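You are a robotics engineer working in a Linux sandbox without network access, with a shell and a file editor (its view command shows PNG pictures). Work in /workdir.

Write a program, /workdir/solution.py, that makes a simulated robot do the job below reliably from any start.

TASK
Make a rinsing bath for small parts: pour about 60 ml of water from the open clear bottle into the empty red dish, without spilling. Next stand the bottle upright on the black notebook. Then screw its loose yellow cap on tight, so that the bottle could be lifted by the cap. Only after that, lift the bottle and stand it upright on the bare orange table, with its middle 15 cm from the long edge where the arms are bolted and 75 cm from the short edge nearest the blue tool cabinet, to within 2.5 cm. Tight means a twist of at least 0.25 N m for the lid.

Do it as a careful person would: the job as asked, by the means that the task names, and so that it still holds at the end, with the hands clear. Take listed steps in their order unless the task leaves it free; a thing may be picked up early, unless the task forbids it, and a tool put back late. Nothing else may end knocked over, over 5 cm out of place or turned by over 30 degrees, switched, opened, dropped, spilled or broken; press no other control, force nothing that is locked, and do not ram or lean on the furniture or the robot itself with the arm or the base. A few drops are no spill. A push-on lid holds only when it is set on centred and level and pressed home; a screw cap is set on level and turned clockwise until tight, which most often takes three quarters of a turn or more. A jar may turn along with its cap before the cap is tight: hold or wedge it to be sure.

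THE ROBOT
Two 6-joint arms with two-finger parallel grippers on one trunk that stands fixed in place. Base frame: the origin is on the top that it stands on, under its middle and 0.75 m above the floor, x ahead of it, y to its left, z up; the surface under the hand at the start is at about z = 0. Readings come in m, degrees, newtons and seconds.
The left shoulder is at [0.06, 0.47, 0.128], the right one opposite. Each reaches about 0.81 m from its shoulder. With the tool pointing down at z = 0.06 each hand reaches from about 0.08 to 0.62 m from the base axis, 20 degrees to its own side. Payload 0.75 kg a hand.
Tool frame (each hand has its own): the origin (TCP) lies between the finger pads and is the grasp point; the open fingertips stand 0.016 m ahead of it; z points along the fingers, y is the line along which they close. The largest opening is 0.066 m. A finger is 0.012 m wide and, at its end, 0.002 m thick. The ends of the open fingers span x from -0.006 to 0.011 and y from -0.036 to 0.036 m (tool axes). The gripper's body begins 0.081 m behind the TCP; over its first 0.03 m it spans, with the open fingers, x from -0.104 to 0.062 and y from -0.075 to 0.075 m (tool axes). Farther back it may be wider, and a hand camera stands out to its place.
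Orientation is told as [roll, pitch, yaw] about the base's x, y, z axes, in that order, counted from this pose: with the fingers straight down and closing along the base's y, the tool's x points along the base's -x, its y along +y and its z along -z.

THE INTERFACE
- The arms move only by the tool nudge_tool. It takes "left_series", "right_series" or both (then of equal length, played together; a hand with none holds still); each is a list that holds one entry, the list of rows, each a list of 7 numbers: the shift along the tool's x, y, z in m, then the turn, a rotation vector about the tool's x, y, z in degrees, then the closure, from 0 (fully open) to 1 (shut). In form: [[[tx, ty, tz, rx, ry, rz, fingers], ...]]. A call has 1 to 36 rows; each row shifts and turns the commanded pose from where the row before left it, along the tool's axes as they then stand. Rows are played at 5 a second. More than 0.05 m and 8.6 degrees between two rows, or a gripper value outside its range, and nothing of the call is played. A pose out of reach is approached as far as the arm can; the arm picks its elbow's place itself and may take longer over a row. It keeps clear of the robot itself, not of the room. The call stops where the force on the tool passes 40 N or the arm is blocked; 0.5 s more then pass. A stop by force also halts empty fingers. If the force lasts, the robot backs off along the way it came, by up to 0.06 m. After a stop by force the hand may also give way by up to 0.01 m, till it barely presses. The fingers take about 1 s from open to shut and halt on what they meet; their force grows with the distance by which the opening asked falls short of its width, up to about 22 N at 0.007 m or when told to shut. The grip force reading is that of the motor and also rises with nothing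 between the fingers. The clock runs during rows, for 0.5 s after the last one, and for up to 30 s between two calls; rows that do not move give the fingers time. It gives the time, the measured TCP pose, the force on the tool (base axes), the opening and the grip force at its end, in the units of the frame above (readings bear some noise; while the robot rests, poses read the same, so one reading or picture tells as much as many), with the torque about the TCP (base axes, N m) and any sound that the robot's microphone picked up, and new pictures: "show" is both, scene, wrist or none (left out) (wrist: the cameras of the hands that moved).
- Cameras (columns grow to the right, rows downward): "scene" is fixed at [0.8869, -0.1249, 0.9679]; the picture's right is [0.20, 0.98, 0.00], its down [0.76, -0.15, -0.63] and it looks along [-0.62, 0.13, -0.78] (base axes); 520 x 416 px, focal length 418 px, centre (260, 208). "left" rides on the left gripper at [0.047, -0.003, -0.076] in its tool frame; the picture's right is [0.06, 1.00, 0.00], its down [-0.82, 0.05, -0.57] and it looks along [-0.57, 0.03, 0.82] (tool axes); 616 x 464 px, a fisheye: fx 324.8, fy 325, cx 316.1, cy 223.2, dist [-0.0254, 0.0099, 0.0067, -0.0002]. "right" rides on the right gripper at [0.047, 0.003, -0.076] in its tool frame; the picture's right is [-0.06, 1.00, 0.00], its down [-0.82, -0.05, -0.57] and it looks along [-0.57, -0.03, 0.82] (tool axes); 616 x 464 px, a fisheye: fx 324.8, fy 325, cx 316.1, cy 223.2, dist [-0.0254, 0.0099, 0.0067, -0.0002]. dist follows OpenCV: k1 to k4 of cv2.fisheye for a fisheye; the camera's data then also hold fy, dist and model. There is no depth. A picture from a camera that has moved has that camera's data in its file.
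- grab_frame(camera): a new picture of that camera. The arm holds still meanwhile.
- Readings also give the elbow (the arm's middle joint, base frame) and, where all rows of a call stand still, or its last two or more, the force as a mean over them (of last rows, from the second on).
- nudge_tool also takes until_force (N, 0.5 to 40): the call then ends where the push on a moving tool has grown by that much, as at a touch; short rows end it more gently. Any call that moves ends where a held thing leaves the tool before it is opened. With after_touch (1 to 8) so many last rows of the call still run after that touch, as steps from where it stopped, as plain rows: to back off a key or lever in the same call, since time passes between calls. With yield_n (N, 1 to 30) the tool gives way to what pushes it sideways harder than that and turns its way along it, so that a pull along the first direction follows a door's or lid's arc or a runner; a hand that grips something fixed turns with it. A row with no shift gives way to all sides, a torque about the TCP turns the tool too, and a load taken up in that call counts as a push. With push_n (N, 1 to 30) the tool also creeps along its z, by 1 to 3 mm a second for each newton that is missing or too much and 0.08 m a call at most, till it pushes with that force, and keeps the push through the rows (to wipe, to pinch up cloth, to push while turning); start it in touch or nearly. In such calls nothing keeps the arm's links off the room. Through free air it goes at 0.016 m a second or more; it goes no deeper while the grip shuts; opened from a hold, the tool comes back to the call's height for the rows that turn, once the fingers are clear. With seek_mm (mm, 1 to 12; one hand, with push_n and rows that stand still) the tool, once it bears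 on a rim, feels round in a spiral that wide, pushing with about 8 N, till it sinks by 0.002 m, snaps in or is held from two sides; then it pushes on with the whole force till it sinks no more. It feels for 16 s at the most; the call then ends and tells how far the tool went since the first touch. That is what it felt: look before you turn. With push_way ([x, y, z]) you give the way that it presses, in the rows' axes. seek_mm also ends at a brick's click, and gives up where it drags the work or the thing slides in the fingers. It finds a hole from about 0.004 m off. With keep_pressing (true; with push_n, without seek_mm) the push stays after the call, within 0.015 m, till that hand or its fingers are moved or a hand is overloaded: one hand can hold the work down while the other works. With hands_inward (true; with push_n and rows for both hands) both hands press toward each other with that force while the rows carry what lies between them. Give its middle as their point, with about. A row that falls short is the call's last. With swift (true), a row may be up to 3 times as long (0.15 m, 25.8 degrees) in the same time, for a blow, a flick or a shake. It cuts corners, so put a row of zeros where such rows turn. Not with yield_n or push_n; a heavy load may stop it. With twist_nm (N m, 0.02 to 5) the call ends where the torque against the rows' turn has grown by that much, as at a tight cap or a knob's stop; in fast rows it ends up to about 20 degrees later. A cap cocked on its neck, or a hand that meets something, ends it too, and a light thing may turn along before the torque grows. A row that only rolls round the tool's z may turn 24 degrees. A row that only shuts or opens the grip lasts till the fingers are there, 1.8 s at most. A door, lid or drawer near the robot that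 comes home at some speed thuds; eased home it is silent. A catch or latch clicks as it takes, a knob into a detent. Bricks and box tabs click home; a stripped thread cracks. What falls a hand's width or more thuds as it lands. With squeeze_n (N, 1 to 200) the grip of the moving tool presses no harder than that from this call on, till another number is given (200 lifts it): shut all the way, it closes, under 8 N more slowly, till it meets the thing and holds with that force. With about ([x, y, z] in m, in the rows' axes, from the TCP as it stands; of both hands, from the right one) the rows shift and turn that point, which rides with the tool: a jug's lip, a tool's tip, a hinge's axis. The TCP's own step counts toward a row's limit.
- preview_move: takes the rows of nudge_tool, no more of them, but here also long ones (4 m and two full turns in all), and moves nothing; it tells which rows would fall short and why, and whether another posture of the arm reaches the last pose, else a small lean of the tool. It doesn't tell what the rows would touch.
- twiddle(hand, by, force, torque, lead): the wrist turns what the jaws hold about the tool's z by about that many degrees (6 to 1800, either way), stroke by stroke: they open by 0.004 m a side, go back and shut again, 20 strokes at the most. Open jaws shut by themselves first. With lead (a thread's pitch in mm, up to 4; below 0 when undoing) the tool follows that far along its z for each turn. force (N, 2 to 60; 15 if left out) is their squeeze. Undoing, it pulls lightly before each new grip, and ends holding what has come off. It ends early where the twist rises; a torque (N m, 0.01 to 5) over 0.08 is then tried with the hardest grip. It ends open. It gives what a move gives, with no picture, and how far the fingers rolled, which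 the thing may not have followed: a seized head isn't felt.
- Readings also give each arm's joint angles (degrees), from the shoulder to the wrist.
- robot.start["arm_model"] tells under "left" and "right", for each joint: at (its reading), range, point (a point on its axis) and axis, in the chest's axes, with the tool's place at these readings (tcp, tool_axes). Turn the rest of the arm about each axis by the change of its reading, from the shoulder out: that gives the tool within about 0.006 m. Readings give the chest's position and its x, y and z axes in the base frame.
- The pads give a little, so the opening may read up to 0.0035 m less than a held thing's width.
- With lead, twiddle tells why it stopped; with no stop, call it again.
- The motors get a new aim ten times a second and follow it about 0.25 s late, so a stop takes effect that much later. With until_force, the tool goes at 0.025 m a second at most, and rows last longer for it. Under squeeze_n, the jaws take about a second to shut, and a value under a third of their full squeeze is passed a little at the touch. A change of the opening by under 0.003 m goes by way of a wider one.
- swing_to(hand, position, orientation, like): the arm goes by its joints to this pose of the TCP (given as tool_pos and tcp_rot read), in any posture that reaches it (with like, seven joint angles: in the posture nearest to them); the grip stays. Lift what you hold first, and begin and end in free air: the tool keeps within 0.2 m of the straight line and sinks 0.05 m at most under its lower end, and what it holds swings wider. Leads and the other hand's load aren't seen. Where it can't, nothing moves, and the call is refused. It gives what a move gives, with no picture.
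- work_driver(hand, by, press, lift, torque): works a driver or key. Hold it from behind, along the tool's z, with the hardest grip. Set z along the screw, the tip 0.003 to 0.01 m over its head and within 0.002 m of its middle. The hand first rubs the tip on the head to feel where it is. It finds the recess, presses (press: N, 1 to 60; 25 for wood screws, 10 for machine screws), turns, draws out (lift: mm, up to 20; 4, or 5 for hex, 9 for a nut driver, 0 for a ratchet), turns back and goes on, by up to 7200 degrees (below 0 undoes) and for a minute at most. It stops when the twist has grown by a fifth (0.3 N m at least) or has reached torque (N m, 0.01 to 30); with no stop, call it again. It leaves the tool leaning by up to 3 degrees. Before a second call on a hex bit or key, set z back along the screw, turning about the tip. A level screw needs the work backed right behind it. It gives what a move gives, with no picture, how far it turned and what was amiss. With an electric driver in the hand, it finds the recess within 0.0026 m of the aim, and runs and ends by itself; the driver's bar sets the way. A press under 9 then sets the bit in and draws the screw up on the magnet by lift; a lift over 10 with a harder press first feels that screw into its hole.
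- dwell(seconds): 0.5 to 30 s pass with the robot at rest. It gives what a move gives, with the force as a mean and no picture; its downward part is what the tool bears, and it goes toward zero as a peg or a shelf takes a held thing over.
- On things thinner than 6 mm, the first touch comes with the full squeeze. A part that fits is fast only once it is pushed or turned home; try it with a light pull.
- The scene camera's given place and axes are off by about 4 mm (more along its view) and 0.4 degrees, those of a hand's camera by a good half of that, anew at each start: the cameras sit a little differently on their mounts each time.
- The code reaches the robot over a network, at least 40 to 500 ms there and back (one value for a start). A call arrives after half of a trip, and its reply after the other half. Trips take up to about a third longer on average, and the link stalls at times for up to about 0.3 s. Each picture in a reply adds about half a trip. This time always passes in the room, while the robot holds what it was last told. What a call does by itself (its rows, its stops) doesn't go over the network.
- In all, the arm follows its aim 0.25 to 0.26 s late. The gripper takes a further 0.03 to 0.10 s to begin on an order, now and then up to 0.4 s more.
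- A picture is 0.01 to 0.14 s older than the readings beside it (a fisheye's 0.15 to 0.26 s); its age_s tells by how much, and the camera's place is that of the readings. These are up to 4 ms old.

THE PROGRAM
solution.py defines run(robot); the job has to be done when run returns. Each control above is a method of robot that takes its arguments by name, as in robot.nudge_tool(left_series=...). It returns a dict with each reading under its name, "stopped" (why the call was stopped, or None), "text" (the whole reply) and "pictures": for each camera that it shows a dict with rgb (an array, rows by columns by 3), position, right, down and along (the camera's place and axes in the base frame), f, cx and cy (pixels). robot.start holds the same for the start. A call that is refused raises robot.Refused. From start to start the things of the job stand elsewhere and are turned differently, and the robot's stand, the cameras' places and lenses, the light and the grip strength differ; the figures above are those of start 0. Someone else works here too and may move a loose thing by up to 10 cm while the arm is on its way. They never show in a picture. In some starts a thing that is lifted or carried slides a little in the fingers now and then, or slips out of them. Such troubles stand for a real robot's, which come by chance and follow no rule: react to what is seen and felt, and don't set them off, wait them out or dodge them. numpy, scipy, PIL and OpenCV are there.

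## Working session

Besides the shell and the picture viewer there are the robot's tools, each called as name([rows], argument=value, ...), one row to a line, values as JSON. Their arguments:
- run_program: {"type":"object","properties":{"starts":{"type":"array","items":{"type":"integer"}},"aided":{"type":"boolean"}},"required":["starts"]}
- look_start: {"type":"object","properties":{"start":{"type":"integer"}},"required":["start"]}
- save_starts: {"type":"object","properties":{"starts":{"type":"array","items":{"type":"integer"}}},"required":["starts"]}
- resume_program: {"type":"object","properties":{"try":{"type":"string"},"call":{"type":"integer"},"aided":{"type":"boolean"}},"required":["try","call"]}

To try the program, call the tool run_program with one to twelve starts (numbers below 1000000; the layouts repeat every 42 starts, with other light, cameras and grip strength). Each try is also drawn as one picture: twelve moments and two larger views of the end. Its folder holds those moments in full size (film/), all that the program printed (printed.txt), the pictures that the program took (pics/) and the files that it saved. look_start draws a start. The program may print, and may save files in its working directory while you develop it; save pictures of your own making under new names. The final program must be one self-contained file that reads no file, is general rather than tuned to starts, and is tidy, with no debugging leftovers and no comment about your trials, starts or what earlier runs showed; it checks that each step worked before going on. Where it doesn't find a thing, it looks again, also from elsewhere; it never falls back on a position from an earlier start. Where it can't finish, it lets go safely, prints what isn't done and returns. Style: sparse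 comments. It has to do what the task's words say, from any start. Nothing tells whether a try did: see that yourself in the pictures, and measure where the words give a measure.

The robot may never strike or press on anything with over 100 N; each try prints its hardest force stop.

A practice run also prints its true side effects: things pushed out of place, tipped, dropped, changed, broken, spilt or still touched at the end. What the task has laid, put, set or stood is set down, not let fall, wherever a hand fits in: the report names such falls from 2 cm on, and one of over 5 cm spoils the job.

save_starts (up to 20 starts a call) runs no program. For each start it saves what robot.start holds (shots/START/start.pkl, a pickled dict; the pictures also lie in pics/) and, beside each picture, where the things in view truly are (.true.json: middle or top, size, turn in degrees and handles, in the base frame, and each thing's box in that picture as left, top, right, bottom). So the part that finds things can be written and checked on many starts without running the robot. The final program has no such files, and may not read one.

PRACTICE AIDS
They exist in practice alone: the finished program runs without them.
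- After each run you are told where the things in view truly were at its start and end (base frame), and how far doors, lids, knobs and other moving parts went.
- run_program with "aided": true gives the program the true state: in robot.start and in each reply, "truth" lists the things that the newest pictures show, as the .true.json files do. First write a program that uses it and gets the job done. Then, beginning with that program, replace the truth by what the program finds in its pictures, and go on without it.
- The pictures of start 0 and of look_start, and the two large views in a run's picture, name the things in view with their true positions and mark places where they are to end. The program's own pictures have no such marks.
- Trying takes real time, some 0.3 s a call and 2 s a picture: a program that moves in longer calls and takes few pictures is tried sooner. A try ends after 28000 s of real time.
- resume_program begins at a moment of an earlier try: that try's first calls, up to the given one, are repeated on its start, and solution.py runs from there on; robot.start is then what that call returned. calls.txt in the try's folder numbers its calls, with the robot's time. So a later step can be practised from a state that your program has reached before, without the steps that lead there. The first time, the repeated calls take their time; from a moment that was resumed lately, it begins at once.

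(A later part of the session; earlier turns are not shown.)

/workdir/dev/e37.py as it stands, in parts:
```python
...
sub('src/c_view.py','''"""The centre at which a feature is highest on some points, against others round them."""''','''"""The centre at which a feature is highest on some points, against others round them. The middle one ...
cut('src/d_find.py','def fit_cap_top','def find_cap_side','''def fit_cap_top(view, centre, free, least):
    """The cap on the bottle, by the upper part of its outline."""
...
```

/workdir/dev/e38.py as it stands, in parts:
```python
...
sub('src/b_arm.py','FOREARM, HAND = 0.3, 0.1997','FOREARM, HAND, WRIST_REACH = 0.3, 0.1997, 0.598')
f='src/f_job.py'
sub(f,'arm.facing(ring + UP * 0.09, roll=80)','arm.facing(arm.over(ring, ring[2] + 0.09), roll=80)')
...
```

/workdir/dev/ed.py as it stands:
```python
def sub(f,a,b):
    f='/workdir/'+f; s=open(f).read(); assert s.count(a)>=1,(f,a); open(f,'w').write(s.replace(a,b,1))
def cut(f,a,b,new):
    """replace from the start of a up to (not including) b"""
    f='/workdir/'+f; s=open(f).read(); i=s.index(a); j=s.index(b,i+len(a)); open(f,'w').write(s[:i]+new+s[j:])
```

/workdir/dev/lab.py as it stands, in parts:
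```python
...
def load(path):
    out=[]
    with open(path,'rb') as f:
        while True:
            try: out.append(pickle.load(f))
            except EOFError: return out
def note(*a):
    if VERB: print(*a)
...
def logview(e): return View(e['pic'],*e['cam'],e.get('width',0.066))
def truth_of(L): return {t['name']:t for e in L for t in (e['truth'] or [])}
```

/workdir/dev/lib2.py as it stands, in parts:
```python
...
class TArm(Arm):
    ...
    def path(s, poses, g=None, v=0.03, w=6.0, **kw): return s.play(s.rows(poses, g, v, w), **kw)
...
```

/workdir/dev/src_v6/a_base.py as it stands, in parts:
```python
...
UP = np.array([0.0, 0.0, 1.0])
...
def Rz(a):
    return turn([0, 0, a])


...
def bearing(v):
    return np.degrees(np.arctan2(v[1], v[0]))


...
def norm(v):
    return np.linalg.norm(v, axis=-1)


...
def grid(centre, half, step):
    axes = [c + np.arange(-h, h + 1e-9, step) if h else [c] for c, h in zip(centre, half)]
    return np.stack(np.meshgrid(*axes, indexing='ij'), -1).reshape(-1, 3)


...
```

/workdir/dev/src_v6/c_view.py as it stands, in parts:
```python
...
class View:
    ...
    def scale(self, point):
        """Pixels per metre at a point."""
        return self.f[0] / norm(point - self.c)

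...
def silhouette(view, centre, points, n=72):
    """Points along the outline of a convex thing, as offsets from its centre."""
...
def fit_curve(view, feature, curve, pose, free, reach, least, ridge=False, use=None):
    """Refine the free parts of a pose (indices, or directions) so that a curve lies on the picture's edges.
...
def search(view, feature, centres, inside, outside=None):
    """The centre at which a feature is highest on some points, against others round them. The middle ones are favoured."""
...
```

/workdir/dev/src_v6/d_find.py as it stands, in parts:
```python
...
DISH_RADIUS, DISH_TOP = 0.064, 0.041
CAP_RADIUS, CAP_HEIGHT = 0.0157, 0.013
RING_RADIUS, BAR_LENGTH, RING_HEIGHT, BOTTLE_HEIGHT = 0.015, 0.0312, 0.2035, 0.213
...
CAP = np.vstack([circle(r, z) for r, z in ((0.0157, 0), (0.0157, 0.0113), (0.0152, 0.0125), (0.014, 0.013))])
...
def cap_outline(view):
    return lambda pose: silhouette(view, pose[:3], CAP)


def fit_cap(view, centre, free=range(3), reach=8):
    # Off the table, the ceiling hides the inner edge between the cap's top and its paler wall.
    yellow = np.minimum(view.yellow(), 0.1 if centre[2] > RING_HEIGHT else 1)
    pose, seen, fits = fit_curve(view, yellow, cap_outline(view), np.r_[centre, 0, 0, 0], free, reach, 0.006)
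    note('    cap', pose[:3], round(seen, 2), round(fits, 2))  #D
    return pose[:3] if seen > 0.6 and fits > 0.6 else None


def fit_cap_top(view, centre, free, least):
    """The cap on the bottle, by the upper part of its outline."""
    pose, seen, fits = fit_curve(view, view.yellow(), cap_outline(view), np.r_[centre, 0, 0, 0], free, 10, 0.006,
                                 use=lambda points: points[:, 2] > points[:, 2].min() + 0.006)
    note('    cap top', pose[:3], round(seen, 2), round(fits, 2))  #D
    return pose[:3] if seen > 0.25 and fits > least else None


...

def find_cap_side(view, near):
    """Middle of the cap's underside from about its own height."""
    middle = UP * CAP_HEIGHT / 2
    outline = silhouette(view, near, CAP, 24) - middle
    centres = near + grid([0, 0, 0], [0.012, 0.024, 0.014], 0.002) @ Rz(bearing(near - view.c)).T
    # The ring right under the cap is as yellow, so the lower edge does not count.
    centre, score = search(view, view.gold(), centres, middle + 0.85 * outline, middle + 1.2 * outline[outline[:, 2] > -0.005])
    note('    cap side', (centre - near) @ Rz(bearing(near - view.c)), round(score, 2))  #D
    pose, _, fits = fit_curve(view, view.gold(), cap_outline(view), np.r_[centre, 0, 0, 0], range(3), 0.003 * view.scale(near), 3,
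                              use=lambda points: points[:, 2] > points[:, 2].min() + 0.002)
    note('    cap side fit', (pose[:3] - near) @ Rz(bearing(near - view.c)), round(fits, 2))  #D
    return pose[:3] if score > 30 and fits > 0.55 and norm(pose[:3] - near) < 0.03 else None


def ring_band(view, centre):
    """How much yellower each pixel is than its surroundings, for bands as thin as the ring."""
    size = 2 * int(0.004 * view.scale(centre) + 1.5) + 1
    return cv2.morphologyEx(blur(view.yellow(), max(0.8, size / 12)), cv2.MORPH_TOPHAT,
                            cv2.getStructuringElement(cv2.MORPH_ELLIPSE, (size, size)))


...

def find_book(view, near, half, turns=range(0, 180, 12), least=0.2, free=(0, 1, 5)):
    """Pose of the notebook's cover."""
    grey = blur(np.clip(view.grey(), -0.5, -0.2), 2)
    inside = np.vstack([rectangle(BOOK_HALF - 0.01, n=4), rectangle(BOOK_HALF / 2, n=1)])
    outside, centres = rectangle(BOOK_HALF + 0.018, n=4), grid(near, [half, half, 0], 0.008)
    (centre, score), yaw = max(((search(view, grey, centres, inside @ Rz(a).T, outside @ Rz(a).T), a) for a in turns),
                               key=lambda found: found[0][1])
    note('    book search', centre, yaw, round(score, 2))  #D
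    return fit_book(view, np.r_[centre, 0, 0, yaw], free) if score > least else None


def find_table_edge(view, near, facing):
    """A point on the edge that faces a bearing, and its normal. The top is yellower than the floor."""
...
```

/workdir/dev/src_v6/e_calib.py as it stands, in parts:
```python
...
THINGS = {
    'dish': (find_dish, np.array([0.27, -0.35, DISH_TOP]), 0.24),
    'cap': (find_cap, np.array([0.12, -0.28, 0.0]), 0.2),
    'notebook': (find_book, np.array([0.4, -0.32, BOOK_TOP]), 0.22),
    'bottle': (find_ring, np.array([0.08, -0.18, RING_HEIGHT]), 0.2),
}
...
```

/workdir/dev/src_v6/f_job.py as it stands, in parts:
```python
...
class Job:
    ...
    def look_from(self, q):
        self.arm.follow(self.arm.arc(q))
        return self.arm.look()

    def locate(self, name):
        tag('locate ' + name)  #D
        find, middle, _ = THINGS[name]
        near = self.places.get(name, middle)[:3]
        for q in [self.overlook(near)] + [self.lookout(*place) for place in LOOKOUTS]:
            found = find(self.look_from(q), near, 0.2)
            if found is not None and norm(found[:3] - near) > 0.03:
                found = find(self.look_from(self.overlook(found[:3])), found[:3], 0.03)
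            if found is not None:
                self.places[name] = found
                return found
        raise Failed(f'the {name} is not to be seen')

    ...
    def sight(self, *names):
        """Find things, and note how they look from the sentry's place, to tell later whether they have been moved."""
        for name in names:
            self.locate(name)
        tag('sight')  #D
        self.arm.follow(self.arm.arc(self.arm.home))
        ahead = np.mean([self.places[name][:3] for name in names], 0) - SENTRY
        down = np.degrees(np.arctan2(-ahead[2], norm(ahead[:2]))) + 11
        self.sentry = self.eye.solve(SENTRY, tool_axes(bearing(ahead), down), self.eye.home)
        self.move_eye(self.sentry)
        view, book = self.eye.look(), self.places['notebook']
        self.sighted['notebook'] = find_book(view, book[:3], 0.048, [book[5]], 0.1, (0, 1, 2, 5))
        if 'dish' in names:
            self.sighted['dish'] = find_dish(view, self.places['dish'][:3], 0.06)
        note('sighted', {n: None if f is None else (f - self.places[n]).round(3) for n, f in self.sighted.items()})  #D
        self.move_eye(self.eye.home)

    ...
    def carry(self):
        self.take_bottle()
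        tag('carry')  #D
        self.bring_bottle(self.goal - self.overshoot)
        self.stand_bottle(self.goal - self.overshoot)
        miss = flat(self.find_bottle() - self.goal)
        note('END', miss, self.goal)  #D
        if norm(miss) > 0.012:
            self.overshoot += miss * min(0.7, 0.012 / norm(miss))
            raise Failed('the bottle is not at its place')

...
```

```bash
cd /workdir && python - <<'E'
import sys; sys.path.insert(0,'dev')
from ed import *
sub('src/d_find.py',"CAP_RADIUS, CAP_HEIGHT = 0.0157, 0.013","CAP_HEIGHT = 0.013")
sub('src/d_find.py',"if seen > 0.6 and fits > 0.6 else None","if seen > 0.45 and fits > 0.6 else None")
sub('src/d_find.py',"if seen > 0.25 and fits > least else None","if seen > 0.2 and fits > least else None")
cut('src/d_find.py',"def find_cap_side","def ring_band",'''def find_cap_side(view, near):
    """Middle of the cap's underside from about its own height. Where an edge is unclear, the distance stays as given."""
    middle, axes, gold = UP * CAP_HEIGHT / 2, Rz(bearing(near - view.c)).T, view.gold()
    outline = silhouette(view, near, CAP, 24) - middle
    for depth, free, least in ((0.012, axes, 0.68), (0, axes[1:], 0.55)):
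        centres = near + grid([0, 0, 0], [depth, 0.024, 0.014], 0.002) @ axes
        # The ring right under the cap is as yellow, so the lower edge does not count.
        centre, score = search(view, gold, centres, middle + 0.85 * outline, middle + 1.2 * outline[outline[:, 2] > -0.005])
        note('    cap side', (centre - near) @ Rz(bearing(near - view.c)), round(score, 2))  #D
        pose, _, fits = fit_curve(view, gold, cap_outline(view), np.r_[centre, 0, 0, 0], free, 0.003 * view.scale(near), 3,
                                  use=lambda points: points[:, 2] > points[:, 2].min() + 0.002)
        note('    cap side fit', (pose[:3] - near) @ Rz(bearing(near - view.c)), round(fits, 2))  #D
        if score > 30 and fits > least and norm(pose[:3] - near) < 0.03:
            return pose[:3]
    return None


''')
sub('src/f_job.py',"""            found = find(self.look_from(q), near, 0.2)
            if found is not None and""","""            view = self.look_from(q)
            found = find(view, near, 0.2)
            if found is None:
                found = find(view, near, 0.024)
            if found is not None and""")
sub('src/f_job.py',"if norm(miss) > 0.012:","if norm(miss) > 0.014:")
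E
cat > dev/a33.py <<'E'
import sys,os; sys.path.insert(0,'dev')
from lab import *
import lab
log=[]; lab.__dict__['note']=lambda *a: log.append(a)
rows=[]; rows2=[]
for d in sorted(sum((glob.glob(f'runs/{p}_*') for p in sys.argv[1:]),[])):
    L=load(d+'/log.pkl'); T0=truth_of(L[:9][::-1]); T1=truth_of(L)
    pos=lambda T,n: np.array(T[n]['centre'][:2])
    mv={n:round(float(norm(pos(T0,n)-pos(T1,n)))*1000) for n in('red parts dish','notebook')}
    for n,tag in(('water bottle','take bottle'),('lid','take cap')):
        k=[i for i,e in enumerate(L) if e['tag']==tag][:2]
        if k: mv[n]=round(float(norm(pos(T0,n)-pos(truth_of(L[:k[-1]+1]),n)))*1000)
    if max(mv.values())>5: print('moved',d,mv)
    book=pos(T0,'notebook')
    for i,e in enumerate(L):
        if e['tag']=='survey' and 1<=i<=7:
            log.clear(); r=find_book(logview(e),THINGS['notebook'][1],0.22,least=0.12)
            if len(log)>1: rows.append((log[0][-1],log[1][-2],log[1][-1],norm(log[1][1][:2]-book)))
R=np.array(rows); ok=(R[:,1]>0.5)&(R[:,2]>0.4)
for lo,hi in((0.12,0.15),(0.15,0.17),(0.17,0.2),(0.2,0.4)):
    m=(R[:,0]>lo)&(R[:,0]<=hi); print(lo,hi,m.sum(),'accepted',(m&ok).sum(),'errors',np.sort(R[m&ok,3]*1000).round()[-8:])
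E
time python dev/a33.py 042 043 045
```

```text
0.12 0.15 11 accepted 3 errors [ 14. 126. 367.]
0.15 0.17 17 accepted 7 errors [ 16.  30.  31.  33. 225. 388. 390.]
0.17 0.2 14 accepted 8 errors [ 19.  26.  30.  30.  40.  59.  59. 254.]
0.2 0.4 184 accepted 169 errors [67. 67. 71. 76. 76. 76. 78. 84.]
real	0m24.420s
user	0m23.367s
sys	0m1.034s
```

```bash
cd /workdir && python - <<'E'
import sys; sys.path.insert(0,'dev')
from ed import *
sub('src/d_find.py',"turns=range(0, 180, 12), least=0.2, free=(0, 1, 5)):\n    \"\"\"Pose of the notebook's cover.\"\"\"","turns=range(0, 180, 12), free=(0, 1, 5)):\n    \"\"\"Pose of the notebook's cover. In a narrow search, a fainter match will do.\"\"\"")
sub('src/d_find.py',"if score > least else None\n\n\ndef find_table_edge","if score > (0.2 if half > 0.05 else 0.1) else None\n\n\ndef find_table_edge")
sub('src/f_job.py',"[book[5]], 0.1, (0, 1, 2, 5))","[book[5]], (0, 1, 2, 5))")
E
grep -n "find_book" src/*.py; sed -n 45,62p src/f_job.py; python dev/build.py
```

```text
src/d_find.py:198:def find_book(view, near, half, turns=range(0, 180, 12), free=(0, 1, 5)):
src/e_calib.py:8:    'notebook': (find_book, np.array([0.4, -0.32, BOOK_TOP]), 0.22),
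src/f_job.py:132:        self.sighted['notebook'] = find_book(view, book[:3], 0.048, [book[5]], (0, 1, 2, 5))
    def look_from(self, q):
        self.arm.follow(self.arm.arc(q))
        return self.arm.look()

    def locate(self, name):
        tag('locate ' + name)  #D
        find, middle, _ = THINGS[name]
        near = self.places.get(name, middle)[:3]
        for q in [self.overlook(near)] + [self.lookout(*place) for place in LOOKOUTS]:
            view = self.look_from(q)
            found = find(view, near, 0.2)
            if found is None:
                found = find(view, near, 0.024)
            if found is not None and norm(found[:3] - near) > 0.03:
                found = find(self.look_from(self.overlook(found[:3])), found[:3], 0.03)
            if found is not None:
                self.places[name] = found
                return found
1402 lines
```

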